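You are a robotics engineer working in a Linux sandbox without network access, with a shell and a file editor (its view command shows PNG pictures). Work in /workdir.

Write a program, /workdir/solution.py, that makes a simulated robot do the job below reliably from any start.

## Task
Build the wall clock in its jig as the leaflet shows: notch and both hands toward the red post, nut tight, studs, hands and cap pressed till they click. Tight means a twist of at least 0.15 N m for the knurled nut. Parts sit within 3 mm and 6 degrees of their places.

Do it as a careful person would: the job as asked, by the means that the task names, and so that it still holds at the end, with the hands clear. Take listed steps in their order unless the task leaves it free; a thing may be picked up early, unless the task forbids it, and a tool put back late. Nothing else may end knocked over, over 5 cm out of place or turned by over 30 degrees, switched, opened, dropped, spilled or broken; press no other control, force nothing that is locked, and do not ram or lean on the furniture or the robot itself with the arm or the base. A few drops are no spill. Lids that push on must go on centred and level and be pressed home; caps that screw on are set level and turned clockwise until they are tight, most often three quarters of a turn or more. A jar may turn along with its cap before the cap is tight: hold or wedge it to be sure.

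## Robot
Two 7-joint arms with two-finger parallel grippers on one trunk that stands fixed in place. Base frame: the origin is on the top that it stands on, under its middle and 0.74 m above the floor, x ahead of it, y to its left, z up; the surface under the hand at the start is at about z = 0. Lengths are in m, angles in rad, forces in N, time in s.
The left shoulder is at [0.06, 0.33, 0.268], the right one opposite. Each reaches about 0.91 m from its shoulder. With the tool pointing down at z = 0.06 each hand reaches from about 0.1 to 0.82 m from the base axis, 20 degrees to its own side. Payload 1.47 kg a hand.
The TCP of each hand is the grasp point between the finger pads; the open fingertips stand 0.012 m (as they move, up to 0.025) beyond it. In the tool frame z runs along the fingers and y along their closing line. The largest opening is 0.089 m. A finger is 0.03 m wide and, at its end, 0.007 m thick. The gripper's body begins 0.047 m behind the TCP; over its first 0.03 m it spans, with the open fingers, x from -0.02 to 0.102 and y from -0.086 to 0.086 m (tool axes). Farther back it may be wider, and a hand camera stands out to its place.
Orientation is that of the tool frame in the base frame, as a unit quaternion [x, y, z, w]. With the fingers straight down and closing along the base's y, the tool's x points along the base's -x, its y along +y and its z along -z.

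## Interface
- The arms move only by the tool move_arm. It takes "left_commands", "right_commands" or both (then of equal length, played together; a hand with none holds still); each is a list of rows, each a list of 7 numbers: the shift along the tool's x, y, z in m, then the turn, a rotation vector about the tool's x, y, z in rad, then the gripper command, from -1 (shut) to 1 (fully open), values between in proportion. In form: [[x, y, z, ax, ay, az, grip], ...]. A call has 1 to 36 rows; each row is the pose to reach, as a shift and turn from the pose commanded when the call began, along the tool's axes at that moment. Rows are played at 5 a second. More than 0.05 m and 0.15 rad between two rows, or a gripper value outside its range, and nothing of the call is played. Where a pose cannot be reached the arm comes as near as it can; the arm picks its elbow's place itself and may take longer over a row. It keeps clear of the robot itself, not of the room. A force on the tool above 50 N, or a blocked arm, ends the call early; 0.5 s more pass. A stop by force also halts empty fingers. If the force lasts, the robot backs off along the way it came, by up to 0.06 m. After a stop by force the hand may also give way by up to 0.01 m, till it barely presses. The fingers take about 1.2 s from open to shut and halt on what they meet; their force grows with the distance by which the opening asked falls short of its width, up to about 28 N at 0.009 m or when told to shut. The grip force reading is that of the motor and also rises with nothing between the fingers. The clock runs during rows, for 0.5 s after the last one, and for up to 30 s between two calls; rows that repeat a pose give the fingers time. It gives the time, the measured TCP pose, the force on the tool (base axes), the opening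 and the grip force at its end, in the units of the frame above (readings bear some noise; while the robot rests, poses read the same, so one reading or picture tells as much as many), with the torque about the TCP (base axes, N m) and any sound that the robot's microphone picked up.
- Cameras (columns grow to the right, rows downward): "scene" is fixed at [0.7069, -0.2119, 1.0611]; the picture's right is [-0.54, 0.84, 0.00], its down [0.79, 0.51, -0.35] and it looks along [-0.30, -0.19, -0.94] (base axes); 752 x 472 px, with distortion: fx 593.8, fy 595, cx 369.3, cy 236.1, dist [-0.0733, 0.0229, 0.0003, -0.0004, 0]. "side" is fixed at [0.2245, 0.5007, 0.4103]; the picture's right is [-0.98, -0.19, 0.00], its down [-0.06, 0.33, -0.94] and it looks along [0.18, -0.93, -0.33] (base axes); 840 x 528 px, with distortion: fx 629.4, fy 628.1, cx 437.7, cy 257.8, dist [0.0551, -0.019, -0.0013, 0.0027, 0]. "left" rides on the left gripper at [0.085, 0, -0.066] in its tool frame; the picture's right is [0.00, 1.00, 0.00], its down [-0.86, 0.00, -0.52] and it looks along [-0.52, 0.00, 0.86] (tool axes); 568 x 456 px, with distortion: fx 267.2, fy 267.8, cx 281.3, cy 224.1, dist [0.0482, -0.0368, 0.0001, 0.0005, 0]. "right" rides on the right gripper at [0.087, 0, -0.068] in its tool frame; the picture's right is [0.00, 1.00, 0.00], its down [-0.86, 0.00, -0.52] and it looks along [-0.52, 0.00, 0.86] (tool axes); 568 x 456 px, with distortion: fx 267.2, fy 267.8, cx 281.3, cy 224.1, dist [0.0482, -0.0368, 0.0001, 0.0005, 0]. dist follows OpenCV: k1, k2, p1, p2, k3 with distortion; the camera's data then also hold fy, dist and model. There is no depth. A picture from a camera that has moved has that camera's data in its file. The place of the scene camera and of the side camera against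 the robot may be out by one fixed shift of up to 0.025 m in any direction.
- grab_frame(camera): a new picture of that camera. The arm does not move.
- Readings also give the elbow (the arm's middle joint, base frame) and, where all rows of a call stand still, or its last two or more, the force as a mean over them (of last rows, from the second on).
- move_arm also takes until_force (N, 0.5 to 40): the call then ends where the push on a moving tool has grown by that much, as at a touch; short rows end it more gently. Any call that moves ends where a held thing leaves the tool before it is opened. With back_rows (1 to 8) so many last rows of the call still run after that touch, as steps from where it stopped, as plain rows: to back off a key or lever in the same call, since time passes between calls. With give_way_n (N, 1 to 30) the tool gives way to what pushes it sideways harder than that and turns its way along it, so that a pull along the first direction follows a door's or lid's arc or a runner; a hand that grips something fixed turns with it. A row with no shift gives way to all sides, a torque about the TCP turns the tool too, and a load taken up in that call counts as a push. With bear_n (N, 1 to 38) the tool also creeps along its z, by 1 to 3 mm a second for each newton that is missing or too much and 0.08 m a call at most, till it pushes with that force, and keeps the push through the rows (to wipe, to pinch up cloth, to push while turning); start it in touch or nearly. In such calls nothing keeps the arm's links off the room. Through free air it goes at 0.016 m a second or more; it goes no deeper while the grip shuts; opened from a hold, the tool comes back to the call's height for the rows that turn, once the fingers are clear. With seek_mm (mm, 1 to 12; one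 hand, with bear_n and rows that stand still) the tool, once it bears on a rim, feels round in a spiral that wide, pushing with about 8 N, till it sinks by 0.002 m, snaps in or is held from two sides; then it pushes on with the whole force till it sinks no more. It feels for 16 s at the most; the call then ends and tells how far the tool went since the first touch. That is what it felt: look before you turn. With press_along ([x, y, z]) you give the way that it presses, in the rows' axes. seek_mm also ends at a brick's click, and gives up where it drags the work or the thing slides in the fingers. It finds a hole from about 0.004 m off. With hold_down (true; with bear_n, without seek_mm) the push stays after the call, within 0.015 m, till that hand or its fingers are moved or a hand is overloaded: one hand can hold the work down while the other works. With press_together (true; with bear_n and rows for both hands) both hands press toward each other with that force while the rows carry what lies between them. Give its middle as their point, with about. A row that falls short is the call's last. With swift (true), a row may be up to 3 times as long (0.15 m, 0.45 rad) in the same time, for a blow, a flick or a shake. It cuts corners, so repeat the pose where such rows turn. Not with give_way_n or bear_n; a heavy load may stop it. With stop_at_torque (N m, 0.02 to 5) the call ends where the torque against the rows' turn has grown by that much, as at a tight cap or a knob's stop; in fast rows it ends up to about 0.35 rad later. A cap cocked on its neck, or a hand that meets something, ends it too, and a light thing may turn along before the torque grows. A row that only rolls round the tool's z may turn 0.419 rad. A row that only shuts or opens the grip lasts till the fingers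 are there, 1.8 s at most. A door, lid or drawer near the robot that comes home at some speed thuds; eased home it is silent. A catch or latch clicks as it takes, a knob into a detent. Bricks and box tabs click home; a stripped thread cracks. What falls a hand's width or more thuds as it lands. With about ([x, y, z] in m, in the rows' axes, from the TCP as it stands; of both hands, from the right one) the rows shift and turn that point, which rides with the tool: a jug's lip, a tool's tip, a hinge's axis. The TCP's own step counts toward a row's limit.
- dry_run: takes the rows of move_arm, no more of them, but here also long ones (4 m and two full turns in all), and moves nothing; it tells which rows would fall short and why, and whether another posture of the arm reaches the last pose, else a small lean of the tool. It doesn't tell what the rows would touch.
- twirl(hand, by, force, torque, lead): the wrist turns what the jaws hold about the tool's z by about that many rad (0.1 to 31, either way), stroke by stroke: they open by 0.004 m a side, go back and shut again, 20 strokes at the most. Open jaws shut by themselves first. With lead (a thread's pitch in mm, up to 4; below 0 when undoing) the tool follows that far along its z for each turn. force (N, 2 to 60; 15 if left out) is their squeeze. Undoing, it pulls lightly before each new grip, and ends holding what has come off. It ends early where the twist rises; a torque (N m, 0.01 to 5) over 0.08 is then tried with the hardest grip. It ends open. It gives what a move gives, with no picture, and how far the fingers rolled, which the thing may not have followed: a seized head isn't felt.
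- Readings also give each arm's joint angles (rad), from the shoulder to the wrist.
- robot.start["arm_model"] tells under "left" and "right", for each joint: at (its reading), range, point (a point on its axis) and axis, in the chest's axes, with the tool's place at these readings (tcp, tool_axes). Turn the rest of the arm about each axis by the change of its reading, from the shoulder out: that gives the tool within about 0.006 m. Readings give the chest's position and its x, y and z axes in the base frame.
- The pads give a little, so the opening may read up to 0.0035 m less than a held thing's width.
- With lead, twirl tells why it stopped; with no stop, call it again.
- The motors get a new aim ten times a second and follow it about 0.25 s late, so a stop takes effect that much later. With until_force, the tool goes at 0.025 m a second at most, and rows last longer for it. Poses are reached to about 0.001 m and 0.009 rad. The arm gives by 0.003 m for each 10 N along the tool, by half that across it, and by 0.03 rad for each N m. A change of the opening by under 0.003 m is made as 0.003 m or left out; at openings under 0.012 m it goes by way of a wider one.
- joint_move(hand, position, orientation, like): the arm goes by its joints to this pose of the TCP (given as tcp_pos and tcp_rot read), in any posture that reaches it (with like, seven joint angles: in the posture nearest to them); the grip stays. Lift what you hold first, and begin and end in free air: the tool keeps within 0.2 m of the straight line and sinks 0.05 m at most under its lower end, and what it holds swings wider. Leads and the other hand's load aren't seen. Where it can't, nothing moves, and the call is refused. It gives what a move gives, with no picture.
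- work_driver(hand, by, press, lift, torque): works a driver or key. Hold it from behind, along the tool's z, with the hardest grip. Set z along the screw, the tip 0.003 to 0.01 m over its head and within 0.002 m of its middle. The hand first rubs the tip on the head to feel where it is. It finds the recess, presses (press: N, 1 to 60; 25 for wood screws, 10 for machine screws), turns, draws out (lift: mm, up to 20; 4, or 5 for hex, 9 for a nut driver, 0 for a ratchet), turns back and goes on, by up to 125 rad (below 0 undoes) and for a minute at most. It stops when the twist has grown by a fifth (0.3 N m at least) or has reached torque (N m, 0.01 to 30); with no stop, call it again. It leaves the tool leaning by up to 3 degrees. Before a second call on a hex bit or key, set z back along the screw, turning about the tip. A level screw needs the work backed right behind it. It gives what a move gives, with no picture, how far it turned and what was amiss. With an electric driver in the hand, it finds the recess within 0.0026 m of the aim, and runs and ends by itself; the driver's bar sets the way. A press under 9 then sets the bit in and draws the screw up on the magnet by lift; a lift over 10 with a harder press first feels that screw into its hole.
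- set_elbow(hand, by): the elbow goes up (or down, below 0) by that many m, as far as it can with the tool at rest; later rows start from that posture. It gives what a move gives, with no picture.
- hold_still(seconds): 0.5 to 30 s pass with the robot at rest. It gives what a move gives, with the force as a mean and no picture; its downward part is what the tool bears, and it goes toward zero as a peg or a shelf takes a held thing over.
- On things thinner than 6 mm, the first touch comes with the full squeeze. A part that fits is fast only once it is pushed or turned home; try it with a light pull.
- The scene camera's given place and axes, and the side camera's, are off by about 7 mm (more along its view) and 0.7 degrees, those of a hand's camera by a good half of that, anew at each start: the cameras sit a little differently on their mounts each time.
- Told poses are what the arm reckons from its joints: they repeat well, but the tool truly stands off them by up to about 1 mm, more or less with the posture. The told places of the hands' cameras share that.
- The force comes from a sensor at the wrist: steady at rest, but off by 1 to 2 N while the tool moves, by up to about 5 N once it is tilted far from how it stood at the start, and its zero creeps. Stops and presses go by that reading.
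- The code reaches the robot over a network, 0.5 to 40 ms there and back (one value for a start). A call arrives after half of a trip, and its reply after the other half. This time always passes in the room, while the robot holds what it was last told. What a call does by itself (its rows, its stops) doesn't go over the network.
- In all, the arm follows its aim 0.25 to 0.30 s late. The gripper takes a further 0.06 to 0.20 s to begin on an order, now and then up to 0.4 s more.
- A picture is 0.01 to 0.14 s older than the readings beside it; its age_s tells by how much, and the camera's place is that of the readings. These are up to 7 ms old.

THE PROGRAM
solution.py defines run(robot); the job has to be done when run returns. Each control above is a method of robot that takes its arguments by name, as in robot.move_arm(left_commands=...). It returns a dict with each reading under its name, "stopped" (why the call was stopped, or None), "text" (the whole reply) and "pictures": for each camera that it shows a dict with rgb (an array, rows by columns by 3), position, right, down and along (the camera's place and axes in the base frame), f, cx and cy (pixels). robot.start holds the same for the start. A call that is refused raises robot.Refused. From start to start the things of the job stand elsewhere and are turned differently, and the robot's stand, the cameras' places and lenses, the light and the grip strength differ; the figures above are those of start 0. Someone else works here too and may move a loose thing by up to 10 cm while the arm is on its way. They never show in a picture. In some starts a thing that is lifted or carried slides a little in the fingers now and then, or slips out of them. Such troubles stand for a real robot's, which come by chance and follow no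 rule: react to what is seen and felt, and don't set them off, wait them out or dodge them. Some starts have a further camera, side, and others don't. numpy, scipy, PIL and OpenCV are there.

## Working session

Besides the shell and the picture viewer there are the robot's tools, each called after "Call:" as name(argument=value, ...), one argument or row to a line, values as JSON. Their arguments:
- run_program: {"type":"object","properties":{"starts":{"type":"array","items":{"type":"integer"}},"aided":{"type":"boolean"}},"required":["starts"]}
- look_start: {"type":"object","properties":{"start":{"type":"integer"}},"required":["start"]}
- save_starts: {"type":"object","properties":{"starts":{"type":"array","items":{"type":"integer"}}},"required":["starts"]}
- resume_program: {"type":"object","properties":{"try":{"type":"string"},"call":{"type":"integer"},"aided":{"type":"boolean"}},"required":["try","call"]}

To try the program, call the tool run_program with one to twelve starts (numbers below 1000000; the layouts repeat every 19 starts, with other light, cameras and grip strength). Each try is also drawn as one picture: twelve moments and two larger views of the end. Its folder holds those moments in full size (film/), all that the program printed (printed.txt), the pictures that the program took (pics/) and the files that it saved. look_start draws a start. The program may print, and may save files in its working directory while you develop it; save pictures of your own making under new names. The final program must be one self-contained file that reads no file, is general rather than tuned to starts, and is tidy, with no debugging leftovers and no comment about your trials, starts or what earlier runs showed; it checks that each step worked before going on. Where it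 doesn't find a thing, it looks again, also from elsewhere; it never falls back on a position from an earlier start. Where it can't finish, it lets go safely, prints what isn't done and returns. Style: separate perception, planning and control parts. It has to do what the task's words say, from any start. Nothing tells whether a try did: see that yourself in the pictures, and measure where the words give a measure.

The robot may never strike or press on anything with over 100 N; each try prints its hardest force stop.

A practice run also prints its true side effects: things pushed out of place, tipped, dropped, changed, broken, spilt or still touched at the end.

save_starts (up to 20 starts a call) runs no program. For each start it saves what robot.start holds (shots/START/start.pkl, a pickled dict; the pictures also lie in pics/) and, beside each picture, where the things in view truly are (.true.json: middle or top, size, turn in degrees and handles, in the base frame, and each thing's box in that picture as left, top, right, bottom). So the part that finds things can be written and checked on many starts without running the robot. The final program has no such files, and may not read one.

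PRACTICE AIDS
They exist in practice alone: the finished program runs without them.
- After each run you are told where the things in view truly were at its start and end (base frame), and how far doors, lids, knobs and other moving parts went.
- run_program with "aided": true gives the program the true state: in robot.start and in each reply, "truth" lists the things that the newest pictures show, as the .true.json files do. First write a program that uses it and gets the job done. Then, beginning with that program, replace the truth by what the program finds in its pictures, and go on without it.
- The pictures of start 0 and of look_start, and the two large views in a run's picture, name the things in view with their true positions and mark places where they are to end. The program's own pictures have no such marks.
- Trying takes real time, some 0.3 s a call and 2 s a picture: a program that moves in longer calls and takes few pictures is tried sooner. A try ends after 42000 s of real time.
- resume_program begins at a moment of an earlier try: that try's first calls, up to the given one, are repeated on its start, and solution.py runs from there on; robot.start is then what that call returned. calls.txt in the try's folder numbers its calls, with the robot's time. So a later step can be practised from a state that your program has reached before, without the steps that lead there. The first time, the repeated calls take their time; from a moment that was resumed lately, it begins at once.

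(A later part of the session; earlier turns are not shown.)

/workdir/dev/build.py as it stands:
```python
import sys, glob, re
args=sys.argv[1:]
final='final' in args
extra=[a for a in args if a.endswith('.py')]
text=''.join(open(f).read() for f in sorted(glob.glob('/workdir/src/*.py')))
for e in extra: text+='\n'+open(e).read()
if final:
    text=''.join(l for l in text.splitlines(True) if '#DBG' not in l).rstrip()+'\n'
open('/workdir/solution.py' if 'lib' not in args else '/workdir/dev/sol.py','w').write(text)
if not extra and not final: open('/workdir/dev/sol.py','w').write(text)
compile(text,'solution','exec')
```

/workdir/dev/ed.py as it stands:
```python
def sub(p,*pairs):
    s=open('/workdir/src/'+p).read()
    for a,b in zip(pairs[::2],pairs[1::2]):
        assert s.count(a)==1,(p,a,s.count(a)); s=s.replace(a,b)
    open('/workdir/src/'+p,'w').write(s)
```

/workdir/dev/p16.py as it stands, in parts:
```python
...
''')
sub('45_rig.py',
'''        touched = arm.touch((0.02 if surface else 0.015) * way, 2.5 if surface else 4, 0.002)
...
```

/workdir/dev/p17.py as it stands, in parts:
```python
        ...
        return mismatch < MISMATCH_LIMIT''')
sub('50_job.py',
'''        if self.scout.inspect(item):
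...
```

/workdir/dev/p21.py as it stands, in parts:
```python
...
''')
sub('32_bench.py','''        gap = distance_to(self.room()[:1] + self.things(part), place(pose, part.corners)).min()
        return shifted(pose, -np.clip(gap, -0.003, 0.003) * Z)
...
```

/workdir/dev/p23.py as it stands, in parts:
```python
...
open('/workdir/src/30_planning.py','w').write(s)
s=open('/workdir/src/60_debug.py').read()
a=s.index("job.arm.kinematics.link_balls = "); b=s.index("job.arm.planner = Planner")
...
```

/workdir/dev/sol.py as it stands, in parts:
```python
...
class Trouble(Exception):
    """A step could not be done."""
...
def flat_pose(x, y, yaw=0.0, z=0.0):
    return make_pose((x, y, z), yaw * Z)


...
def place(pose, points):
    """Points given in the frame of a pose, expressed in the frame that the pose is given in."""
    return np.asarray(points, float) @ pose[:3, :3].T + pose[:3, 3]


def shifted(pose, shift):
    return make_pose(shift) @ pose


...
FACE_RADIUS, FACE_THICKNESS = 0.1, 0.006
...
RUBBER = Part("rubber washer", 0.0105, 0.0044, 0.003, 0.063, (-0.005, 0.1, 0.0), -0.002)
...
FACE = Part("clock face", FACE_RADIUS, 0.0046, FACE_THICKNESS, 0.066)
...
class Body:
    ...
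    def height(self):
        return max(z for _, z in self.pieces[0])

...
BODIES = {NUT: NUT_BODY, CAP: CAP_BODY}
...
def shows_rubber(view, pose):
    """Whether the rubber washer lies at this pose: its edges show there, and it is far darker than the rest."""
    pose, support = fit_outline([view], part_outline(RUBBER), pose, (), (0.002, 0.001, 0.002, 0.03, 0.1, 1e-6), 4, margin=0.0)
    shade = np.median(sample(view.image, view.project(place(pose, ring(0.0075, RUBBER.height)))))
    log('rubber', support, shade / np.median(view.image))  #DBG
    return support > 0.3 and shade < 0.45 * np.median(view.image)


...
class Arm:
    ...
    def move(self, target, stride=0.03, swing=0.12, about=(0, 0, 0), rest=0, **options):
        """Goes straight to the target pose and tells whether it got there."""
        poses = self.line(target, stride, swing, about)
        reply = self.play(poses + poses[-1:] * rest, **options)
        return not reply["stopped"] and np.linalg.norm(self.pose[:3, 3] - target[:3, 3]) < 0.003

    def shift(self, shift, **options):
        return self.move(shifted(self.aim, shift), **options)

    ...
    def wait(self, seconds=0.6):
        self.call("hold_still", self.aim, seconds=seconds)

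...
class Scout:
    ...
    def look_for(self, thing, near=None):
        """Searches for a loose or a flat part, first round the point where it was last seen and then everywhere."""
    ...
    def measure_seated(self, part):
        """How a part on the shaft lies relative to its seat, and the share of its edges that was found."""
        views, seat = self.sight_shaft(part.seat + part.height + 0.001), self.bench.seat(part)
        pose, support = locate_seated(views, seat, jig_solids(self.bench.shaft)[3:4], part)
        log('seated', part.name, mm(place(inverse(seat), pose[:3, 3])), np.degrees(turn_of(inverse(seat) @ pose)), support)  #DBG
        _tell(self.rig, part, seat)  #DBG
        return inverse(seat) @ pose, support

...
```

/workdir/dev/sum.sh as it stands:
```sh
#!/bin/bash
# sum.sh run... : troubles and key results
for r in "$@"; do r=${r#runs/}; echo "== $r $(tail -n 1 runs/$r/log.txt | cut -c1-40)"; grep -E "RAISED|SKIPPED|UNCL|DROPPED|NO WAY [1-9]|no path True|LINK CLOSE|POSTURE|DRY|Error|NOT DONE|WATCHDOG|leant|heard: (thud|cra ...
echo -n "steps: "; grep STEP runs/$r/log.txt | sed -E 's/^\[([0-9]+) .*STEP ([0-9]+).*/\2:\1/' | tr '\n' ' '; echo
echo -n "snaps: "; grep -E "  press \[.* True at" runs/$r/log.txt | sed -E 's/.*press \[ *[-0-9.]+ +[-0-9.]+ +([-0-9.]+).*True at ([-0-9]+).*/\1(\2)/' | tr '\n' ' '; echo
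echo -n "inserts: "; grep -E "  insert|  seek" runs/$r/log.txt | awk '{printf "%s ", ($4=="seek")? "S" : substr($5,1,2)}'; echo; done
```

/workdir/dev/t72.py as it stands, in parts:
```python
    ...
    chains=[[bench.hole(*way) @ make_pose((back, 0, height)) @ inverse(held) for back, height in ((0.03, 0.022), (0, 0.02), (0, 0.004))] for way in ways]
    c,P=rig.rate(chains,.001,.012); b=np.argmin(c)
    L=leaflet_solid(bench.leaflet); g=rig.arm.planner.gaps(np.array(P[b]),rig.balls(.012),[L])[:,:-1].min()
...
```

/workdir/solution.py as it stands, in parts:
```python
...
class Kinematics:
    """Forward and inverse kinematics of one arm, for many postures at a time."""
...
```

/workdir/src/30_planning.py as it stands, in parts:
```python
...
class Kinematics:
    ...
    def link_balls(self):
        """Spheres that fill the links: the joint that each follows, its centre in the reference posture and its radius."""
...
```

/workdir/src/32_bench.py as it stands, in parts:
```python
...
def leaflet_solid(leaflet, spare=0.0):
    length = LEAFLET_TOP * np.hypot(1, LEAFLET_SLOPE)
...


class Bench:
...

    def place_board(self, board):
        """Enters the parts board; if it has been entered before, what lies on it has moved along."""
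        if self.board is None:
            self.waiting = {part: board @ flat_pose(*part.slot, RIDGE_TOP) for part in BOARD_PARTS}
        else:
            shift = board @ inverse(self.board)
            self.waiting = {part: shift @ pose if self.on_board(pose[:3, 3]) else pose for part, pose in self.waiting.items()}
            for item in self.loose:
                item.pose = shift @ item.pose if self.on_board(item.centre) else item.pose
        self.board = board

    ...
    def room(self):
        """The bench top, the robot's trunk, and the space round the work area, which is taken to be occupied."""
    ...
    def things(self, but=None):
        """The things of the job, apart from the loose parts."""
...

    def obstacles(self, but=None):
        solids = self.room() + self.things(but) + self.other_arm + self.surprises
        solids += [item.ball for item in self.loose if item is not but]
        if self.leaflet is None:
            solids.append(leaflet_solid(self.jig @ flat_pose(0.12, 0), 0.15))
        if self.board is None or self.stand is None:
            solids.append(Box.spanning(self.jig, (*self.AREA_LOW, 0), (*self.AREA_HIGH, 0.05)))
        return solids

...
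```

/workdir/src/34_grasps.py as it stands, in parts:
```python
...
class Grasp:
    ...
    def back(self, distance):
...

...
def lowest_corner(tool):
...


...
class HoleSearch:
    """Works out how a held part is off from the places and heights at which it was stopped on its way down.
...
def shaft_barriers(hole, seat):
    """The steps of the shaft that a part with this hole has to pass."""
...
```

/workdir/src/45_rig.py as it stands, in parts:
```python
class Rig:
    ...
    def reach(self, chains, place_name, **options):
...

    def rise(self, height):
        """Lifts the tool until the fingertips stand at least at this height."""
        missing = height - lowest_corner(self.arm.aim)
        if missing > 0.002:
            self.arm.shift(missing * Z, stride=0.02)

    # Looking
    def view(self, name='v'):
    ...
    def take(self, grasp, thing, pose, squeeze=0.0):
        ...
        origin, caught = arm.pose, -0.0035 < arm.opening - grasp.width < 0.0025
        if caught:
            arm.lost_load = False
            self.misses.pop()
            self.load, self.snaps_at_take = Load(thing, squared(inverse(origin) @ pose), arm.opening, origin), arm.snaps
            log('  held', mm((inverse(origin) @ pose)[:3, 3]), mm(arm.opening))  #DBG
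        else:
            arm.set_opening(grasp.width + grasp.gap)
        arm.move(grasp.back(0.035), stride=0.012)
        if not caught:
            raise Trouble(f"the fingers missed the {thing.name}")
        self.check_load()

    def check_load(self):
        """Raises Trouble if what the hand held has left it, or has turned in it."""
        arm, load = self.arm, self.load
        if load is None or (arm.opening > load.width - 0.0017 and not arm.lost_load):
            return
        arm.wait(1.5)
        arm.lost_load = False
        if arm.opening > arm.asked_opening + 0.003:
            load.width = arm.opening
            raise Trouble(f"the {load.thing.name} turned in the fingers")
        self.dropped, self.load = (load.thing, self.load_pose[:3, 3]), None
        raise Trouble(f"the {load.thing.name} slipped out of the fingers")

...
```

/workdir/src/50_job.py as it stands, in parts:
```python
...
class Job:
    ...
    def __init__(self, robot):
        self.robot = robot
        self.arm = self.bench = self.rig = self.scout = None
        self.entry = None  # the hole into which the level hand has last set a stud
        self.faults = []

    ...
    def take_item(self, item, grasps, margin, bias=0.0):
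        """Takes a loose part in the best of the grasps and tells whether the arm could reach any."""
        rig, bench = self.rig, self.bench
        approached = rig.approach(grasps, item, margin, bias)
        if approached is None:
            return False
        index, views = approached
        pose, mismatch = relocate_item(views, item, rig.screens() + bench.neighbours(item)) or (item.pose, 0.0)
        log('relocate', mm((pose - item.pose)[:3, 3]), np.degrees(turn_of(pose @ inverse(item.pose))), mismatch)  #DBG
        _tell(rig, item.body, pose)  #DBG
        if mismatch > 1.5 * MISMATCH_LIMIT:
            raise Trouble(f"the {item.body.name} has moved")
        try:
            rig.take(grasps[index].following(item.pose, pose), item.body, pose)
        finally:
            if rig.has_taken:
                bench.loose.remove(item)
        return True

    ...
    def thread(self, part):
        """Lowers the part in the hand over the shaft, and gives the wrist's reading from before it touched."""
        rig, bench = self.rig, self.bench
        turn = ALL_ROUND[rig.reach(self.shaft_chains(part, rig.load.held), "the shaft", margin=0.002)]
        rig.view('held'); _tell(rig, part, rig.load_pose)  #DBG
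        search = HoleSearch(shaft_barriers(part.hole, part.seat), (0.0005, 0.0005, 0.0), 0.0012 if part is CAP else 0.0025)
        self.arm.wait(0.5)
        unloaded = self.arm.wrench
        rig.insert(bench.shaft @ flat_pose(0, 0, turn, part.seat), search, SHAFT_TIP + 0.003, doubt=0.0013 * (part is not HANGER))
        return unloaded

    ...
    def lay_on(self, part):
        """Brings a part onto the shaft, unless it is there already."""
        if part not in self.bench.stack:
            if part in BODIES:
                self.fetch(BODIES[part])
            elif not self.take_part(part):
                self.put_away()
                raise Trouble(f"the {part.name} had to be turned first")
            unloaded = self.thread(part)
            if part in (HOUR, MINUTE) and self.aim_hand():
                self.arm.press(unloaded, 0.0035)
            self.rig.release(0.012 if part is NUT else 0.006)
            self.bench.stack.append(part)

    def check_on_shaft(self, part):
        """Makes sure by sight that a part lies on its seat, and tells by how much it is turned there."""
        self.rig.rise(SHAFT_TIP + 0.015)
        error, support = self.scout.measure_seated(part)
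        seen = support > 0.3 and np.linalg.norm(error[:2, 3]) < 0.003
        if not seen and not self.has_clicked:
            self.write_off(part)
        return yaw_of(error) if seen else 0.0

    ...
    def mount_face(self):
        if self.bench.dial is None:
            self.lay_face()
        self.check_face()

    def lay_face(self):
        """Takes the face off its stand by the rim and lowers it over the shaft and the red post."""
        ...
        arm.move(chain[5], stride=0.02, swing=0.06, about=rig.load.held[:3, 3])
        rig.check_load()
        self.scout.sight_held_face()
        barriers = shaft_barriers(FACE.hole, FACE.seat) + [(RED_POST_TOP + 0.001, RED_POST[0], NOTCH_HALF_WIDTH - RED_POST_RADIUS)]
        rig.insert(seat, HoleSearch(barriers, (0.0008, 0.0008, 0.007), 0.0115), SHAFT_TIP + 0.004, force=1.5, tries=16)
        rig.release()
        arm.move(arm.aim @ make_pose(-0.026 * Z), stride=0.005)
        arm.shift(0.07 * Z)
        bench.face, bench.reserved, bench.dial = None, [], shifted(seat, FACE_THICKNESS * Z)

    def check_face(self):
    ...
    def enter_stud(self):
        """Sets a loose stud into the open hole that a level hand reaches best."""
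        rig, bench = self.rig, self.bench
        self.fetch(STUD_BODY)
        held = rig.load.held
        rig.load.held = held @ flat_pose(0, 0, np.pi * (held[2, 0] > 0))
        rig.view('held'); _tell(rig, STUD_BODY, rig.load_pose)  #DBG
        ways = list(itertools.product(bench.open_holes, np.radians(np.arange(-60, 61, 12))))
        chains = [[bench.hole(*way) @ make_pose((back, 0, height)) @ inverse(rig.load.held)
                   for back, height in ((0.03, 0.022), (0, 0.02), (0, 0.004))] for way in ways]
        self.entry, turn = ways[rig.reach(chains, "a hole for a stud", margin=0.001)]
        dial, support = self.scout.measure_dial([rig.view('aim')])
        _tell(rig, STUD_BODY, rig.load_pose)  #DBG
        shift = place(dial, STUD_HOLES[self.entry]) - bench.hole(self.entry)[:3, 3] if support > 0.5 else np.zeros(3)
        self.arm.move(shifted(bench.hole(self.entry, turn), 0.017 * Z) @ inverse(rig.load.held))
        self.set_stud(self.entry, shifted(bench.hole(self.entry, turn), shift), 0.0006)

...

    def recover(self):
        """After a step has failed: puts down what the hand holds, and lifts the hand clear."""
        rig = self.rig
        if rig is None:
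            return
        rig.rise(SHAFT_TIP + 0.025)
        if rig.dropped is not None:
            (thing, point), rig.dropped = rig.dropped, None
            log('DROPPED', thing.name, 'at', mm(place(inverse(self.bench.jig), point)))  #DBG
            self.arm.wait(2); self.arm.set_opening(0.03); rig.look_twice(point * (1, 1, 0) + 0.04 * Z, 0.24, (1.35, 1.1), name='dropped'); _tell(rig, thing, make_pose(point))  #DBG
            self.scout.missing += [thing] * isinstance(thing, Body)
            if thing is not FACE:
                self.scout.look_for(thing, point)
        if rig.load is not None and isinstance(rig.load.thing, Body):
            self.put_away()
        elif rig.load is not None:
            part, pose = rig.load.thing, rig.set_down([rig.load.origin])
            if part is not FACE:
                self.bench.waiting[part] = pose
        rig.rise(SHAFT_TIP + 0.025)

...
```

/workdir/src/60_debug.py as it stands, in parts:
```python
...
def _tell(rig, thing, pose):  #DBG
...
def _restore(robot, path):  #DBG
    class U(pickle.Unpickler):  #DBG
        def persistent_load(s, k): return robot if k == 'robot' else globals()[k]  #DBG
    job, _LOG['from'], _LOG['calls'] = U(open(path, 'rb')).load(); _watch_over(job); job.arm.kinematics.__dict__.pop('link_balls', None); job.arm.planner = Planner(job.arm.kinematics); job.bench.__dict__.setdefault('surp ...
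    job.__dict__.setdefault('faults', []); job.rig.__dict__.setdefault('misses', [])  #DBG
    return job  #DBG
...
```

```bash
cd /workdir && cat > dev/p25.py <<'E'
from ed import sub
sub('32_bench.py',
'''    def obstacles(self, but=None):
        solids = self.room() + self.things(but) + self.other_arm + self.surprises
        solids += [item.ball for item in self.loose if item is not but]
        if self.leaflet is None:
            solids.append(leaflet_solid(self.jig @ flat_pose(0.12, 0), 0.15))
''','''    def obstacles(self, but=None, spare=0.0):
        """All that the arm has to keep clear of, with this much room to spare at the leaflet."""
        solids = self.room() + self.things(but) + self.other_arm + self.surprises
        solids += [item.ball for item in self.loose if item is not but]
        if self.leaflet is None:
            solids.append(leaflet_solid(self.jig @ flat_pose(0.12, 0), 0.15))
        elif spare:
            solids.append(leaflet_solid(self.leaflet @ flat_pose(-spare, 0), spare))
''')
sub('45_rig.py',
'''    def rise(self, height):
        """Lifts the tool until the fingertips stand at least at this height."""
        missing = height - lowest_corner(self.arm.aim)
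        if missing > 0.002:
            self.arm.shift(missing * Z, stride=0.02)
''','''    def withdraw(self, target, stride):
        """Goes straight to a pose in free air, even if the report of a lost load cuts the move short."""
        if not self.arm.move(target, stride) and self.arm.lost_load:
            self.arm.move(target, stride)

    def rise(self, height):
        """Lifts the tool until the fingertips stand at least at this height."""
        missing = height - lowest_corner(self.arm.aim)
        if missing > 0.002:
            self.withdraw(shifted(self.arm.aim, missing * Z), 0.02)
''',
'''        arm.move(grasp.back(0.035), stride=0.012)
''','''        self.withdraw(grasp.back(0.035), 0.012)
''',
'''    def check_load(self):
        """Raises Trouble if what the hand held has left it, or has turned in it."""
        arm, load = self.arm, self.load
        if load is None or (arm.opening > load.width - 0.0017 and not arm.lost_load):
            return
        arm.wait(1.5)
        arm.lost_load = False
''','''    def check_load(self, look=False):
        """Raises Trouble if what the hand held has left it, or has turned in it.

        The opening tells little about the soft rubber washer, so that is looked for, on any doubt or on request."""
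        arm, load = self.arm, self.load
        if load is None or not (look or arm.lost_load or arm.opening < load.width - 0.0017):
            return
        if not look:
            arm.wait(1.5)
        if load.thing is RUBBER and shows_rubber(self.view('held'), self.load_pose):
            arm.lost_load, load.width = False, arm.opening
            return
        arm.lost_load = False
''')
sub('50_job.py',
'''        self.entry = None  # the hole''','''        self.due = None  # the part that is on its way to the shaft
        self.entry = None  # the hole''',
'''        if approached is None:
            raise Trouble(f"the arm found no way to the {part.name}")
''','''        if approached is None:
            if astray:
                del bench.waiting[part]
            raise Trouble(f"the arm found no way to the {part.name}")
''',
'''        rig.view('held'); _tell(rig, part, rig.load_pose)  #DBG
        search = HoleSearch(shaft_barriers(part.hole''','''        rig.check_load(look=part is RUBBER)
        search = HoleSearch(shaft_barriers(part.hole''',
'''        if part not in self.bench.stack:
            if part in BODIES:''','''        self.due = part
        if part not in self.bench.stack:
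            if part in BODIES:''',
'''np.linalg.norm(error[:2, 3]) < 0.003
        if not seen''','''np.linalg.norm(error[:2, 3]) < 0.006
        if not seen''',
'''        if self.bench.dial is None:
            self.lay_face()
''','''        self.due = FACE
        if self.bench.dial is None:
            self.lay_face()
''',
'''        bench.face, bench.reserved, bench.dial = None, [], shifted(seat, FACE_THICKNESS * Z)
''','''        bench.seat_face()
''',
'''ways[rig.reach(chains, "a hole for a stud", margin=0.001)]''','''ways[rig.reach(chains, "a hole for a stud", margin=0.001, solids=bench.obstacles(spare=0.025))]''',
'''    def recover(self):
        """After a step has failed: puts down what the hand holds, and lifts the hand clear."""
''','''    def retrieve(self, thing, point):
        """Finds what has been lost at a point; a part that was lost over the shaft may have fallen into place."""
        bench, part = self.bench, self.due
        if thing is BODIES.get(part, part) and np.linalg.norm((point - bench.shaft[:3, 3])[:2]) < 0.015:
            if part is FACE:
                return bench.seat_face()
            error, support = self.scout.measure_seated(part)
            if support > 0.55 and np.linalg.norm(error[:2, 3]) < 0.006 and error[2, 3] > -0.0012:
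                return bench.stack.append(part)
        if isinstance(thing, Body):
            self.scout.missing.append(thing)
        if thing is not FACE:
            self.scout.look_for(thing, point)

    def recover(self):
        """After a step has failed: finds what has been dropped, puts down what the hand holds and lifts it clear."""
''',
'''            self.scout.missing += [thing] * isinstance(thing, Body)
            if thing is not FACE:
                self.scout.look_for(thing, point)
        if rig.load''','''            self.retrieve(thing, point)
        if rig.load''')
sub('32_bench.py',
'''    def place_board(self, board):''','''    def seat_face(self):
        """Enters the face as lying in the jig."""
        self.face, self.reserved, self.dial = None, [], shifted(self.face_seat, FACE_THICKNESS * Z)

    def place_board(self, board):''')
sub('60_debug.py',"job.__dict__.setdefault('faults', [])","job.__dict__.setdefault('due', None); job.__dict__.setdefault('faults', [])")
E
cd dev && python3 p25.py && cd .. && python3 dev/build.py lib && sed -i 's/c,P=rig.rate(chains,.001,.012)/c,P=rig.rate(chains,.001,.012,bench.obstacles(spare=.025))/' dev/t72.py && cd dev && python3 t72.py | cut -c1-90; cat e21.py; cat ../src/34_grasps.py
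```

```text
 9 041_start9 stud n [0 3 8 4] best 0.66 hole 1 turn 59 leafgap 221 | pinch n 14 best 0.15
 8 041_start8 stud n [0 0 4 6] best 0.62 hole 2 turn 48 leafgap 127 | pinch n 5 best 0.13
 6 041_start6 stud n [ 0  1 11  4] best 0.84 hole 2 turn -24 leafgap 302 | pinch n 8 best 
 5 041_start5 stud n [0 0 4 6] best 0.45 hole 2 turn 48 leafgap 115 | pinch n 3 best 0.12
 3 041_start3 stud n [0 2 9 2] best 0.91 hole 1 turn 59 leafgap 238 | pinch n 18 best 0.12
 2 041_start2 stud n [0 3 5 3] best 0.65 hole 1 turn 12 leafgap 176 | pinch n 10 best 0.13
11 041_start11 stud n [0 3 8 0] best 0.93 hole 1 turn 48 leafgap 207 | pinch n 22 best 0.1
 1 041_start1 stud n [0 0 4 6] best 0.78 hole 2 turn 48 leafgap 199 | pinch n 4 best 0.11
 7 040_start45 stud n [0 1 7 3] best 0.94 hole 3 turn 36 leafgap 41 | pinch n 2 best 0.25
18 040_start37 stud n [0 0 3 4] best 0.73 hole 2 turn 48 leafgap 102 | pinch n 2 best 0.15
14 040_start33 stud n [0 2 8 4] best 0.83 hole 1 turn 59 leafgap 239 | pinch n 12 best 0.1
13 040_start32 stud n [0 4 5 3] best 0.91 hole 3 turn 36 leafgap 59 | pinch n 10 best 0.15
10 040_start29 stud n [0 0 5 4] best 0.46 hole 2 turn 36 leafgap 244 | pinch n 10 best 0.1
 4 039_start4 stud n [0 1 8 4] best 0.82 hole 1 turn 59 leafgap 208 | pinch n 22 best 0.12
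12 039_start31 stud n [0 0 4 6] best 0.66 hole 2 turn 48 leafgap 166 | pinch n 3 best 0.12
17 036_start36 stud n [0 0 5 3] best 0.62 hole 2 turn 36 leafgap 152 | pinch n 12 best 0.1
16 036_start35 stud n [ 0  1 10  4] best 0.79 hole 2 turn -36 leafgap 296 | pinch n 22 bes
15 036_start34 stud n [0 0 5 4] best 0.66 hole 2 turn 36 leafgap 217 | pinch n 8 best 0.13
 0 034_start19 stud n [0 0 5 4] best 0.46 hole 2 turn 36 leafgap 227 | pinch n 8 best 0.12
[]
_call0 = Arm.call
_INJ = {}
def _call(self, control, aim, **arguments):
    reply = _call0(self, control, aim, **arguments)
    job = _INJ.get('job')
    if job is None or job.rig is None or job.rig.load is None or _INJ.get('busy'): return reply
    load = job.rig.load
    name = load.thing.name
    if name not in _INJ['plan'] or control == 'hold_still': return reply
    if _INJ.get('load') is not load: _INJ['load'], _INJ['n'] = load, 0
    _INJ['n'] += 1
    near = np.linalg.norm((job.rig.load_pose - job.bench.shaft)[:2, 3]) < 0.02
    if _INJ['n'] >= _INJ['plan'][name] or near:
        del _INJ['plan'][name]; _INJ['busy'] = True
        log('INJECT DROPPED', name, _INJ['n'], mm(place(inverse(job.bench.jig), job.rig.load_pose[:3, 3])))
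        grip = self.grip
        self.set_opening(self.opening + 0.006); self.wait(0.5); self.grip = grip; self.play([self.aim]); self.wait(0.5)
        self.lost_load = True; _INJ['busy'] = False
    return self.reply
Arm.call = _call
_build0 = Job.build
def _build(self):
    rnd = np.random.default_rng(int(self.robot.start['pictures']['scene']['rgb'].astype(int).sum()))
    flats = rnd.choice(['hanger', 'rubber washer', 'brass washer', 'hour hand', 'minute hand'], 3, replace=False).tolist()
    _INJ['plan'] = {n: int(rnd.integers(1, 7)) for n in flats + [rnd.choice(['cap', 'stud', 'nut']).item()]}
    _INJ['job'] = self; log('INJECT plan', _INJ['plan'])
    return _build0(self)
Job.build = _build
# ----------------------------------------------------------------------------------------------------------------------
# Grasps
# ----------------------------------------------------------------------------------------------------------------------

TIP = fingertip(0.015)
ALL_ROUND = np.arange(12) * np.pi / 6
PAD_END = TIP - 0.002
STUD_OFFSET = -0.0115  # a stud is held at the pads' edge, so that its pin stands clear of the fingers


@dataclass
class Grasp:
    tool: np.ndarray
    width: float  # of the part between the pads
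    gap: float = 0.011  # by how much more the jaws are open before they shut
    cost: float = 0.0
    spare: float = 0.001  # the fingertips feel for what the part lies on and stay this far off it; None if they don't
    from_above: bool = False  # whether the hand comes straight down rather than along its fingers

    @property
    def way(self):
        return -Z if self.from_above else self.tool[:3, 2]

    def back(self, distance):
        return shifted(self.tool, -distance * self.way)

    def chain(self):
        """Above the part, and at the part with enough lift for the clearance from its support not to count."""
        return [self.back(0.025), shifted(self.tool, 0.0025 * Z)]

    def likeness(self, other):
        """1 if the fingers stand as they do in the other grasp; near 0 if they are elsewhere or turned by half a radian."""
        step = inverse(self.tool) @ other.tool
        return np.exp((abs(step[1, 1]) + step[2, 2] - 2) / 0.04 - (np.linalg.norm(step[:3, 3]) / 0.02) ** 2)

    def following(self, old, new):
        """The grasp after its part has turned out to lie at the new pose rather than the old one."""
        tool = turned(self.tool, old[:3, 3], turn_of(new @ inverse(old)) * Z)
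        return replace(self, tool=shifted(tool, (new - old)[:3, 3] * (1, 1, 0)))


def fingers_at(point, yaw, lean=0.0, offset=0.0):
    """The tool pose that has a point between the fingertips, `offset` from their middle toward the camera."""
    return hand_down(point, yaw, lean) @ make_pose((-offset, 0, -TIP))


def lowest_corner(tool):
    return place(tool, [(-FINGER_HALF_WIDTH, 0, TIP), (FINGER_HALF_WIDTH, 0, TIP)])[:, 2].min()


def squared(held):
    """The pose of a part in the tool frame once the pads have centred it and turned its flanks to themselves."""
    axis = held[:3, 2]
    if abs(axis[1]) > 0.7:
        return held
    return shifted(turned(held, held[:3, 3], np.cross(axis, unit(axis * (1, 0, 1)))), -held[1, 3] * Y)


def distinct(grasps, count, step):
    """The best grasps that differ by about this step in how the hand is turned."""
    chosen = {}
    for grasp in sorted(grasps, key=lambda grasp: grasp.cost):
        chosen.setdefault(tuple(np.round(grasp.tool[:3, ::2] / step).flat), grasp)
    return list(chosen.values())[:count]


def part_grasps(part, pose, solids, awkward=False):
    """The grasps of a flat part, however it lies, that bring the pads far enough down its edges.

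    The pads end short of the fingertips, so on a bare surface only the corners of far-leaning fingers get a hold.
    For a part in an `awkward` place, more turns, offsets and openings of the hand are tried."""
    solids = [solid for solid in solids if solid.distance(pose[:3, 3]) < 0.2] + part_solids(part, pose)[1:] * (part is not HANGER)
    slants = [(0.0, 0.0), (-0.2, -0.009), (0.2, 0.009), (-0.6, -0.013), (0.6, 0.013), (-1.15, -0.0214)]
    slants += [(0.0, -0.011), (0.0, 0.011), (-0.9, -0.0165)] * awkward
    turns = np.arange(24) * np.pi / 12 if awkward else ALL_ROUND
    if part is HANGER or (part.blade and not awkward):
        turns = ALL_ROUND[::6]
    along = np.arctan2(-pose[0, 1], pose[1, 1]) if part.blade else np.arctan2(pose[1, 2], pose[0, 2] + 1e-9)
    sinks = np.linspace(0, max(part.height / 2 - part.tips, 0.0025), 9)
    width, grasps = 2 * part.radius, []
    for gap in (0.012, 0.005)[:1 + awkward]:
        balls = np.r_[gripper_balls(width + gap), gripper_balls(width)[:56]]
        for (rank, x), turn, (lean, offset) in itertools.product(enumerate(part.grips), turns, slants):
            edge = place(pose, x * X + np.linspace(0, part.height, 21)[:, None] * Z)
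            tool = fingers_at(edge[10], along + turn, lean, offset)
            tool = shifted(tool, (edge[10, 2] - lowest_corner(tool)) * Z)
            centres = place(tool, balls[:, :3]) - np.r_[-0.02, -0.01, sinks][:, None, None] * Z
            free = int(np.cumprod((distance_to(solids, centres) - balls[:, 3]).min(1) > -0.0005).sum()) - 2
            if free <= 0:
                continue
            tool, grounded = shifted(tool, -sinks[free - 1] * Z), free < len(sinks)
            across, upward, ahead = place(inverse(tool), edge).T
            hold = part.height * np.mean((np.abs(across) < FINGER_HALF_WIDTH) & (ahead < PAD_END))
            if hold > 0.0006:
                cost = (2.2 * abs(lean) ** 0.5 + 1500 * max(0.0018 - hold, 0) + 0.5 * grounded + 0.2 * rank + 30 * abs(offset) * (lean == 0)
                        + 1.0 * (gap < 0.01) + 2.0 * abs(np.sin(turn)) * bool(part.blade) + 3 * abs(upward[-1] - upward[0]) / part.height)
                grasps.append(Grasp(tool, width, gap, cost, 0.0 if grounded else None, True))
    return distinct(grasps, 70, 0.4) if awkward else distinct(grasps, 14, 0.1)


def mounting_grasps(item, level):
    """The grasps in which a loose part can be mounted; there are none if it lies the wrong way."""
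    foot = item.centre * (1, 1, 0) + (level + 0.001) * Z
    if item.body is STUD_BODY:
        tools = [fingers_at(foot, np.arctan2(item.axis[1], item.axis[0]), 0, STUD_OFFSET)] if abs(item.axis[2]) < 0.15 else []
    else:
        tools = [fingers_at(foot + 0.001 * Z, yaw) for yaw in ALL_ROUND] if item.axis[2] > 0.98 else []
    return [Grasp(tool, item.body.width) for tool in tools]


def regrasp(body, pose):
    """A grasp in which a loose part could be mounted once it has been let go at this pose and has come to rest."""
    axis = pose[:3, 2] * (1, 1, 0) + 1e-6 * X if body is STUD_BODY else Z
    return mounting_grasps(Item(body, axis_pose(body, place(pose, body.middle), axis)), 0.004)[0]


def bites(item):
    """The ways for the jaws to shut on a loose part: yaws, turns away from them, line of touch, width and cost."""
    body, along = item.body, np.arctan2(item.axis[1], item.axis[0])
    flank = place(item.pose, np.linspace(0, body.height, 21)[:, None] * Z)
    if abs(item.axis[2]) > 0.97:
        yield [0.0], np.arange(48) * np.pi / 24, flank, body.width, np.zeros(48)
    else:
        turns = np.array([0, -0.2, 0.2, -0.4, 0.4] if body is STUD_BODY else [0.0])
        yield [along, along + np.pi], turns, flank, body.width, 2 * np.abs(turns)
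    if body is STUD_BODY and abs(item.axis[2]) < 0.15:
        ends = place(item.pose, (body.height - STUD_PIN) / 2 * Z) + np.linspace(-0.002, 0.002, 9)[:, None] * Z
        yield [along - np.pi / 2, along + np.pi / 2], np.zeros(1), ends, body.height + STUD_PIN, np.full(1, 0.8)


def shifting_grasps(item, level, gap, solids):
    """The best grasps of any kind, the jaws open by `gap` more than the part is wide, that keep the gripper clear."""
    solids = [solid for solid in solids if solid.distance(item.centre) < 0.3]
    best_offset = STUD_OFFSET if item.body is STUD_BODY and abs(item.axis[2]) > 0.97 else 0.0
    leans = np.outer((0.3, 0.6, 0.85, 1.05), (-1, 1)).ravel().tolist() + [0.0]
    offsets = np.outer((0.006, 0.0105, 0.013), (-1, 1)).ravel().tolist() + [0.0]
    grasps = []
    for yaws, turns, touch, width, turn_costs in bites(item):
        middle, balls = touch.mean(0), gripper_balls(width + gap)
        spins = np.array([turned(np.eye(4), middle, turn * Z) for turn in turns])
        for yaw, lean, offset, lift in itertools.product(yaws, leans, offsets, (0.001, 0.003, 0.005)):
            tool = fingers_at(middle, yaw, lean, offset)
            tool = tool @ make_pose(Z * (lowest_corner(tool) - level - lift) / np.cos(lean))
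            x, _, z = place(inverse(tool), touch).T
            hold = np.linalg.norm(touch[-1] - touch[0]) * np.mean((np.abs(x) < FINGER_HALF_WIDTH - 0.002) & (z < PAD_END))
            if hold > 0.0035:
                tools = spins @ tool
                centres = np.einsum("nab,mb->nma", tools[:, :3, :3], balls[:, :3]) + tools[:, None, :3, 3] + 0.0025 * Z
                clearances = (distance_to(solids, centres) - balls[:, 3]).min(1)
                costs = (0.8 * abs(lean) + 25 * abs(offset - best_offset) + 150 * max(0.007 - hold, 0) + turn_costs
                         + 500 * np.maximum(0.0035 - clearances, 0) + 0.0075 / gap)
                grasps += [Grasp(tools[index], width, gap, costs[index]) for index in np.flatnonzero(clearances > 0.0002)]
    return distinct(grasps, 60, 0.4)


def setting_down(thing, held):
    """The best two ways, each a cost and a tool pose, to set a part down at the origin so that it comes to rest the right way."""
    options = []
    for lean in np.arange(-23, 17) * 0.05:
        tool = hand_down(np.zeros(3), 0.0, lean)
        tool = shifted(tool, -place(tool @ held, thing.middle))
        underside, tilt = thing.underside(tool @ held), np.arccos(np.clip((tool @ held)[2, 2], -1, 1))
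        floor = min(underside, lowest_corner(tool))
        if thing is STUD_BODY:
            tilt = max(abs(np.pi / 2 - tilt) - 0.45 * (abs(held[2, 2]) > 0.8), 0)
        elif thing not in (CAP_BODY, HOUR, MINUTE):
            tilt = min(tilt, np.pi - tilt)
        options.append((6 * tilt + 150 * (underside - floor) + 0.1 * abs(lean), shifted(tool, -floor * Z)))
    return sorted(options, key=lambda option: option[0])[:2]


def righting_costs(grasps, thing, pose):
    """For each grasp of a part that lies at the pose, how hard it would be to set it down the right way."""
    return np.array([setting_down(thing, squared(inverse(grasp.tool) @ pose))[0][0] for grasp in grasps])


@dataclass
class Pinch:
    """A way to take the face by its rim: at an angle from the notch, with the tool's y up (1) or down (-1)."""
    angle: float
    side: int

    OPENING, DEPTH, PITCH, TILT, CARRY = 0.018, 0.016, np.radians(22), np.radians(8), 0.122

    def tool(self, face, pitch=0.0, depth=DEPTH):
        out, up = heading(self.angle), self.side * Z
        rim = out * FACE_RADIUS - FACE_THICKNESS / 2 * Z
        flat = make_pose(rim + out * (TIP - depth), np.array([np.cross(out, up), up, -out]).T)
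        return face @ turned(flat, rim, pitch * np.cross(out, Z))

    def scoop(self, face, share):
        """The stand is too low for a level hand, so the hand comes in pitched and tips the face up to meet it."""
        out = heading(self.angle)
        tipped = face @ turned(np.eye(4), -out * STAND_RADIUS - FACE_THICKNESS * Z, share * self.TILT * np.cross(out, Z))
        return self.tool(tipped, (1 - share) * self.PITCH)

    def chain(self, face, seat):
        """From before the face on its stand to behind the face on its seat."""
        lifted, over = (shifted(pose, (self.CARRY - pose[2, 3]) * Z) for pose in (face, seat))
        halfway = flat_pose(*(lifted + over)[:2, 3] / 2, yaw_of(lifted + over), self.CARRY)
        return [self.tool(face, self.PITCH, -0.015), self.scoop(face, 0), self.scoop(face, 1),
                self.tool(lifted), self.tool(halfway), *self.ending(seat)]

    def ending(self, seat):
        """Over the seat, on it, and drawn back from it."""
        face = shifted(seat, FACE_THICKNESS * Z)
        return [self.tool(shifted(face, (self.CARRY - face[2, 3]) * Z)), self.tool(face), self.tool(face, depth=-0.008)]


def notch_hook(face, turn, height, side, flip, lean):
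    """The tool pose that has one finger of the jaws, open by 0.05, in the notch of a face turned on its stand."""
    upright = hand_down((0.1095, side * 0.0285, fingertip(0.05) + height), flip)
    return face @ flat_pose(0, 0, turn) @ flat_pose(0.007 * max(-lean, 0), 0) @ turned(upright, (0.0945, 0, height), lean * Y)


class HoleSearch:
    """Works out how a held part is off from the places and heights at which it was stopped on its way down.

    Each barrier is given by the height of its top, its x in the part's frame and the play that the part has on it.
    A part that rests on a barrier may seem to be lower than that by `give`."""

    def __init__(self, barriers, spreads, give=0.0025):
        self.barriers, self.give = sorted(barriers, reverse=True), give
        random = np.random.default_rng(0)
        self.errors = random.normal(size=(4000, 3)) * spreads * random.choice([1, 2, 4], (4000, 1))
        self.weights = np.exp(-0.3 * np.linalg.norm(self.errors / np.maximum(spreads, 1e-9), axis=1))

    def is_through(self, height):
        return height < self.barriers[-1][0] - self.give

    def explains(self, height):
        return any(abs(top - height) < 0.0018 for top, _, _ in self.barriers)

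    def chances(self, offsets):
        """For each barrier, error and offset (x, y, yaw), the chance of passing."""
        x, y, yaw = np.moveaxis(self.errors + np.asarray(offsets)[..., None, :], -1, 0)
        return np.array([0.5 + 0.47 * np.tanh((play + 0.0002 - np.hypot(x, y + arm * yaw)) / 0.0003) for _, arm, play in self.barriers])

    def stopped(self, offset, height):
        """Takes a stop into account and tells the offset to try next."""
        index = int(np.argmin([abs(top - height) for top, _, _ in self.barriers]))
        chances = self.chances(offset)
        self.weights = self.weights * chances[:index].prod(0) * (1 - chances[index])
        self.weights /= self.weights.sum()
        trials = -self.errors[np.random.default_rng(0).choice(len(self.errors), 150, p=self.weights)]
        return trials[np.argmax(self.chances(trials).prod(0) @ self.weights)]


def shaft_barriers(hole, seat):
    """The steps of the shaft that a part with this hole has to pass."""
    return [(top, 0.0, max(hole - radius, 0.0003)) for radius, top in SHAFT_STEPS if top > seat + 0.002]
```

```bash
cd /workdir
python3 dev/build.py && grep -c INJECT solution.py; python3 -c "import ast;ast.parse(open('/workdir/solution.py').read())"
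```

```text
0
```

Call:
run_program(
  starts=[46,47,38,54],
)

```text
start 46: the program ran to its end; ended at 1363 s after 864 calls; force stops 0; side effects: none; picture: runs/042_start46/film.png
truly, at the start (base frame, m): steel hanger middle [0.247, -0.15, 0.023], turned 44.0 degrees; rubber washer middle [0.374, -0.282, 0.024], turned 134.0 degrees; poured clock face middle [0.705, -0.591, 0.043], turned 164.0 degrees; brass washer middle [0.338, -0.245, 0.023], turned 134.0 degrees; knurled nut middle [0.386, -0.487, 0.005], turned -50.0 degrees; hour stud middle [0.33, -0.008, 0.006], turned -160.0 degrees; hour stud middle [0.55, -0.127, 0.006], turned 176.0 degrees; hour stud middle [0.464, -0.273, 0.006], turned -153.0 degrees; hour stud middle [0.315, -0.444, 0.006], turned 32.0 degrees; short hour hand middle [0.315, -0.302, 0.026], turned 44.0 degrees; long minute hand middle [0.232, -0.216, 0.026], turned 44.0 degrees; white cap middle [0.292, -0.198, 0.02], turned -23.0 degrees; leaflet middle [0.232, -0.573, 0.133], turned 132.0 degrees; clock movement middle [0.499, -0.392, 0.075], turned 135.0 degrees; parts board middle [0.301, -0.213, 0.011], turned 134.0 degrees
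truly, at the end (base frame, m): steel hanger middle [0.484, -0.407, 0.062], turned 135.0 degrees; rubber washer middle [0.499, -0.391, 0.064], turned 105.0 degrees; poured clock face middle [0.498, -0.392, 0.068], turned 135.0 degrees; brass washer middle [0.499, -0.392, 0.072], turned 103.0 degrees; knurled nut middle [0.499, -0.392, 0.078], turned -55.0 degrees; hour stud middle [0.555, -0.448, 0.074], turned 88.0 degrees; hour stud middle [0.442, -0.449, 0.074], turned 91.0 degrees; hour stud middle [0.441, -0.336, 0.074], turned 116.0 degrees; hour stud middle [0.554, -0.335, 0.074], turned 97.0 degrees; short hour hand middle [0.487, -0.403, 0.089], turned 135.0 degrees; long minute hand middle [0.479, -0.41, 0.096], turned 132.0 degrees; white cap middle [0.499, -0.392, 0.106], turned -51.0 degrees; clock movement middle [0.499, -0.392, 0.075], turned 135.0 degrees; leaflet middle [0.232, -0.573, 0.133], turned 132.0 degrees; parts board middle [0.301, -0.21, 0.011], turned 134.0 degrees; drying stand middle [0.705, -0.591, 0.02], turned 164.0 degrees

start 47: the program ran to its end; ended at 1281 s after 802 calls; force stops 0; side effects: none; picture: runs/042_start47/film.png
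truly, at the start (base frame, m): steel hanger middle [0.252, 0.154, 0.023], turned 135.0 degrees; rubber washer middle [0.382, 0.283, 0.024], turned -135.0 degrees; poured clock face middle [0.648, 0.531, 0.043], turned -147.0 degrees; brass washer middle [0.345, 0.246, 0.023], turned -135.0 degrees; knurled nut middle [0.4, 0.068, 0.005], turned -65.0 degrees; hour stud middle [0.199, 0.371, 0.006], turned -149.0 degrees; hour stud middle [0.39, 0.459, 0.006], turned -170.0 degrees; hour stud middle [0.173, 0.094, 0.006], turned -155.0 degrees; hour stud middle [0.591, 0.254, 0.006], turned 99.0 degrees; short hour hand middle [0.403, 0.224, 0.026], turned 135.0 degrees; long minute hand middle [0.318, 0.139, 0.026], turned 135.0 degrees; white cap middle [0.468, 0.109, 0.006], turned -77.0 degrees; clock movement middle [0.498, 0.393, 0.075], turned -135.0 degrees; leaflet middle [0.64, 0.091, 0.133], turned -135.0 degrees; parts board middle [0.315, 0.209, 0.011], turned -135.0 degrees
truly, at the end (base frame, m): steel hanger middle [0.513, 0.378, 0.062], turned -135.0 degrees; rubber washer middle [0.498, 0.393, 0.064], turned -136.0 degrees; poured clock face middle [0.498, 0.392, 0.069], turned -135.0 degrees; brass washer middle [0.498, 0.393, 0.072], turned -105.0 degrees; knurled nut middle [0.498, 0.393, 0.078], turned -28.0 degrees; hour stud middle [0.441, 0.449, 0.074], turned 77.0 degrees; hour stud middle [0.555, 0.336, 0.074], turned -90.0 degrees; hour stud middle [0.554, 0.449, 0.074], turned 137.0 degrees; hour stud middle [0.441, 0.336, 0.074], turned 131.0 degrees; short hour hand middle [0.509, 0.381, 0.089], turned -135.0 degrees; long minute hand middle [0.516, 0.374, 0.096], turned -136.0 degrees; white cap middle [0.498, 0.393, 0.106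], turned -33.0 degrees; clock movement middle [0.498, 0.393, 0.075], turned -135.0 degrees; drying stand middle [0.648, 0.531, 0.02], turned -147.0 degrees; parts board middle [0.315, 0.209, 0.011], turned -135.0 degrees; leaflet middle [0.64, 0.091, 0.133], turned -135.0 degrees

start 38: the program ran to its end; ended at 1293 s after 818 calls; force stops 0; side effects: none; picture: runs/042_start38/film.png
truly, at the start (base frame, m): steel hanger middle [0.224, -0.14, 0.023], turned 45.0 degrees; rubber washer middle [0.354, -0.269, 0.024], turned 135.0 degrees; poured clock face middle [0.636, -0.592, 0.043], turned 104.0 degrees; brass washer middle [0.317, -0.233, 0.023], turned 135.0 degrees; knurled nut middle [0.146, -0.051, 0.005], turned 89.0 degrees; hour stud middle [0.417, -0.111, 0.006], turned -117.0 degrees; hour stud middle [0.334, -0.421, 0.006], turned 151.0 degrees; hour stud middle [0.52, -0.253, 0.006], turned 13.0 degrees; hour stud middle [0.257, -0.405, 0.006], turned -51.0 degrees; short hour hand middle [0.295, -0.291, 0.026], turned 45.0 degrees; long minute hand middle [0.21, -0.207, 0.026], turned 45.0 degrees; white cap middle [0.196, -0.318, 0.006], turned 131.0 degrees; clock movement middle [0.463, -0.428, 0.075], turned 135.0 degrees; parts board middle [0.28, -0.202, 0.011], turned 135.0 degrees; leaflet middle [0.268, -0.664, 0.133], turned 144.0 degrees
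truly, at the end (base frame, m): steel hanger middle [0.447, -0.443, 0.062], turned 134.0 degrees; rubber washer middle [0.462, -0.428, 0.064], turned 102.0 degrees; poured clock face middle [0.462, -0.427, 0.068], turned 136.0 degrees; brass washer middle [0.463, -0.428, 0.072], turned 103.0 degrees; knurled nut middle [0.463, -0.428, 0.078], turned -4.0 degrees; hour stud middle [0.405, -0.371, 0.074], turned 83.0 degrees; hour stud middle [0.518, -0.37, 0.074], turned 51.0 degrees; hour stud middle [0.406, -0.485, 0.074], turned 82.0 degrees; hour stud middle [0.519, -0.483, 0.074], turned 88.0 degrees; short hour hand middle [0.451, -0.439, 0.089], turned 134.0 degrees; long minute hand middle [0.444, -0.447, 0.096], turned 135.0 degrees; white cap middle [0.463, -0.428, 0.106], turned 34.0 degrees; clock movement middle [0.463, -0.428, 0.075], turned 135.0 degrees; leaflet middle [0.268, -0.664, 0.133], turned 144.0 degrees; drying stand middle [0.636, -0.592, 0.02], turned 104.0 degrees; parts board middle [0.279, -0.203, 0.011], turned 135.0 degrees

start 54: the program ran to its end; ended at 1414 s after 907 calls; force stops 0; side effects: none; picture: runs/042_start54/film.png
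truly, at the start (base frame, m): steel hanger middle [0.228, 0.187, 0.023], turned 139.0 degrees; rubber washer middle [0.348, 0.325, 0.024], turned -131.0 degrees; poured clock face middle [0.593, 0.708, 0.043], turned -114.0 degrees; brass washer middle [0.314, 0.286, 0.023], turned -131.0 degrees; knurled nut middle [0.384, 0.518, 0.005], turned -153.0 degrees; hour stud middle [0.395, 0.363, 0.006], turned 67.0 degrees; hour stud middle [0.405, 0.436, 0.006], turned 112.0 degrees; hour stud middle [0.237, 0.432, 0.006], turned -22.0 degrees; hour stud middle [0.429, 0.135, 0.006], turned 62.0 degrees; short hour hand middle [0.373, 0.268, 0.026], turned 139.0 degrees; long minute hand middle [0.295, 0.177, 0.026], turned 139.0 degrees; white cap middle [0.17, 0.365, 0.006], turned -127.0 degrees; clock movement middle [0.498, 0.463, 0.075], turned -135.0 degrees; parts board middle [0.286, 0.246, 0.011], turned -131.0 degrees
truly, at the end (base frame, m): steel hanger middle [0.514, 0.448, 0.062], turned -135.0 degrees; rubber washer middle [0.498, 0.463, 0.064], turned -108.0 degrees; poured clock face middle [0.498, 0.464, 0.068], turned -135.0 degrees; brass washer middle [0.498, 0.462, 0.072], turned -99.0 degrees; knurled nut middle [0.498, 0.463, 0.078], turned -173.0 degrees; hour stud middle [0.441, 0.407, 0.074], turned -93.0 degrees; hour stud middle [0.554, 0.407, 0.074], turned 34.0 degrees; hour stud middle [0.442, 0.52, 0.074], turned -88.0 degrees; hour stud middle [0.555, 0.52, 0.074], turned -80.0 degrees; short hour hand middle [0.51, 0.451, 0.089], turned -135.0 degrees; long minute hand middle [0.517, 0.444, 0.096], turned -135.0 degrees; white cap middle [0.498, 0.463, 0.106], turned -156.0 degrees; clock movement middle [0.498, 0.463, 0.075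], turned -135.0 degrees; drying stand middle [0.593, 0.708, 0.02], turned -114.0 degrees; parts board middle [0.28, 0.25, 0.011], turned -137.0 degrees; leaflet middle [0.759, 0.27, 0.133], turned -143.0 degrees
```

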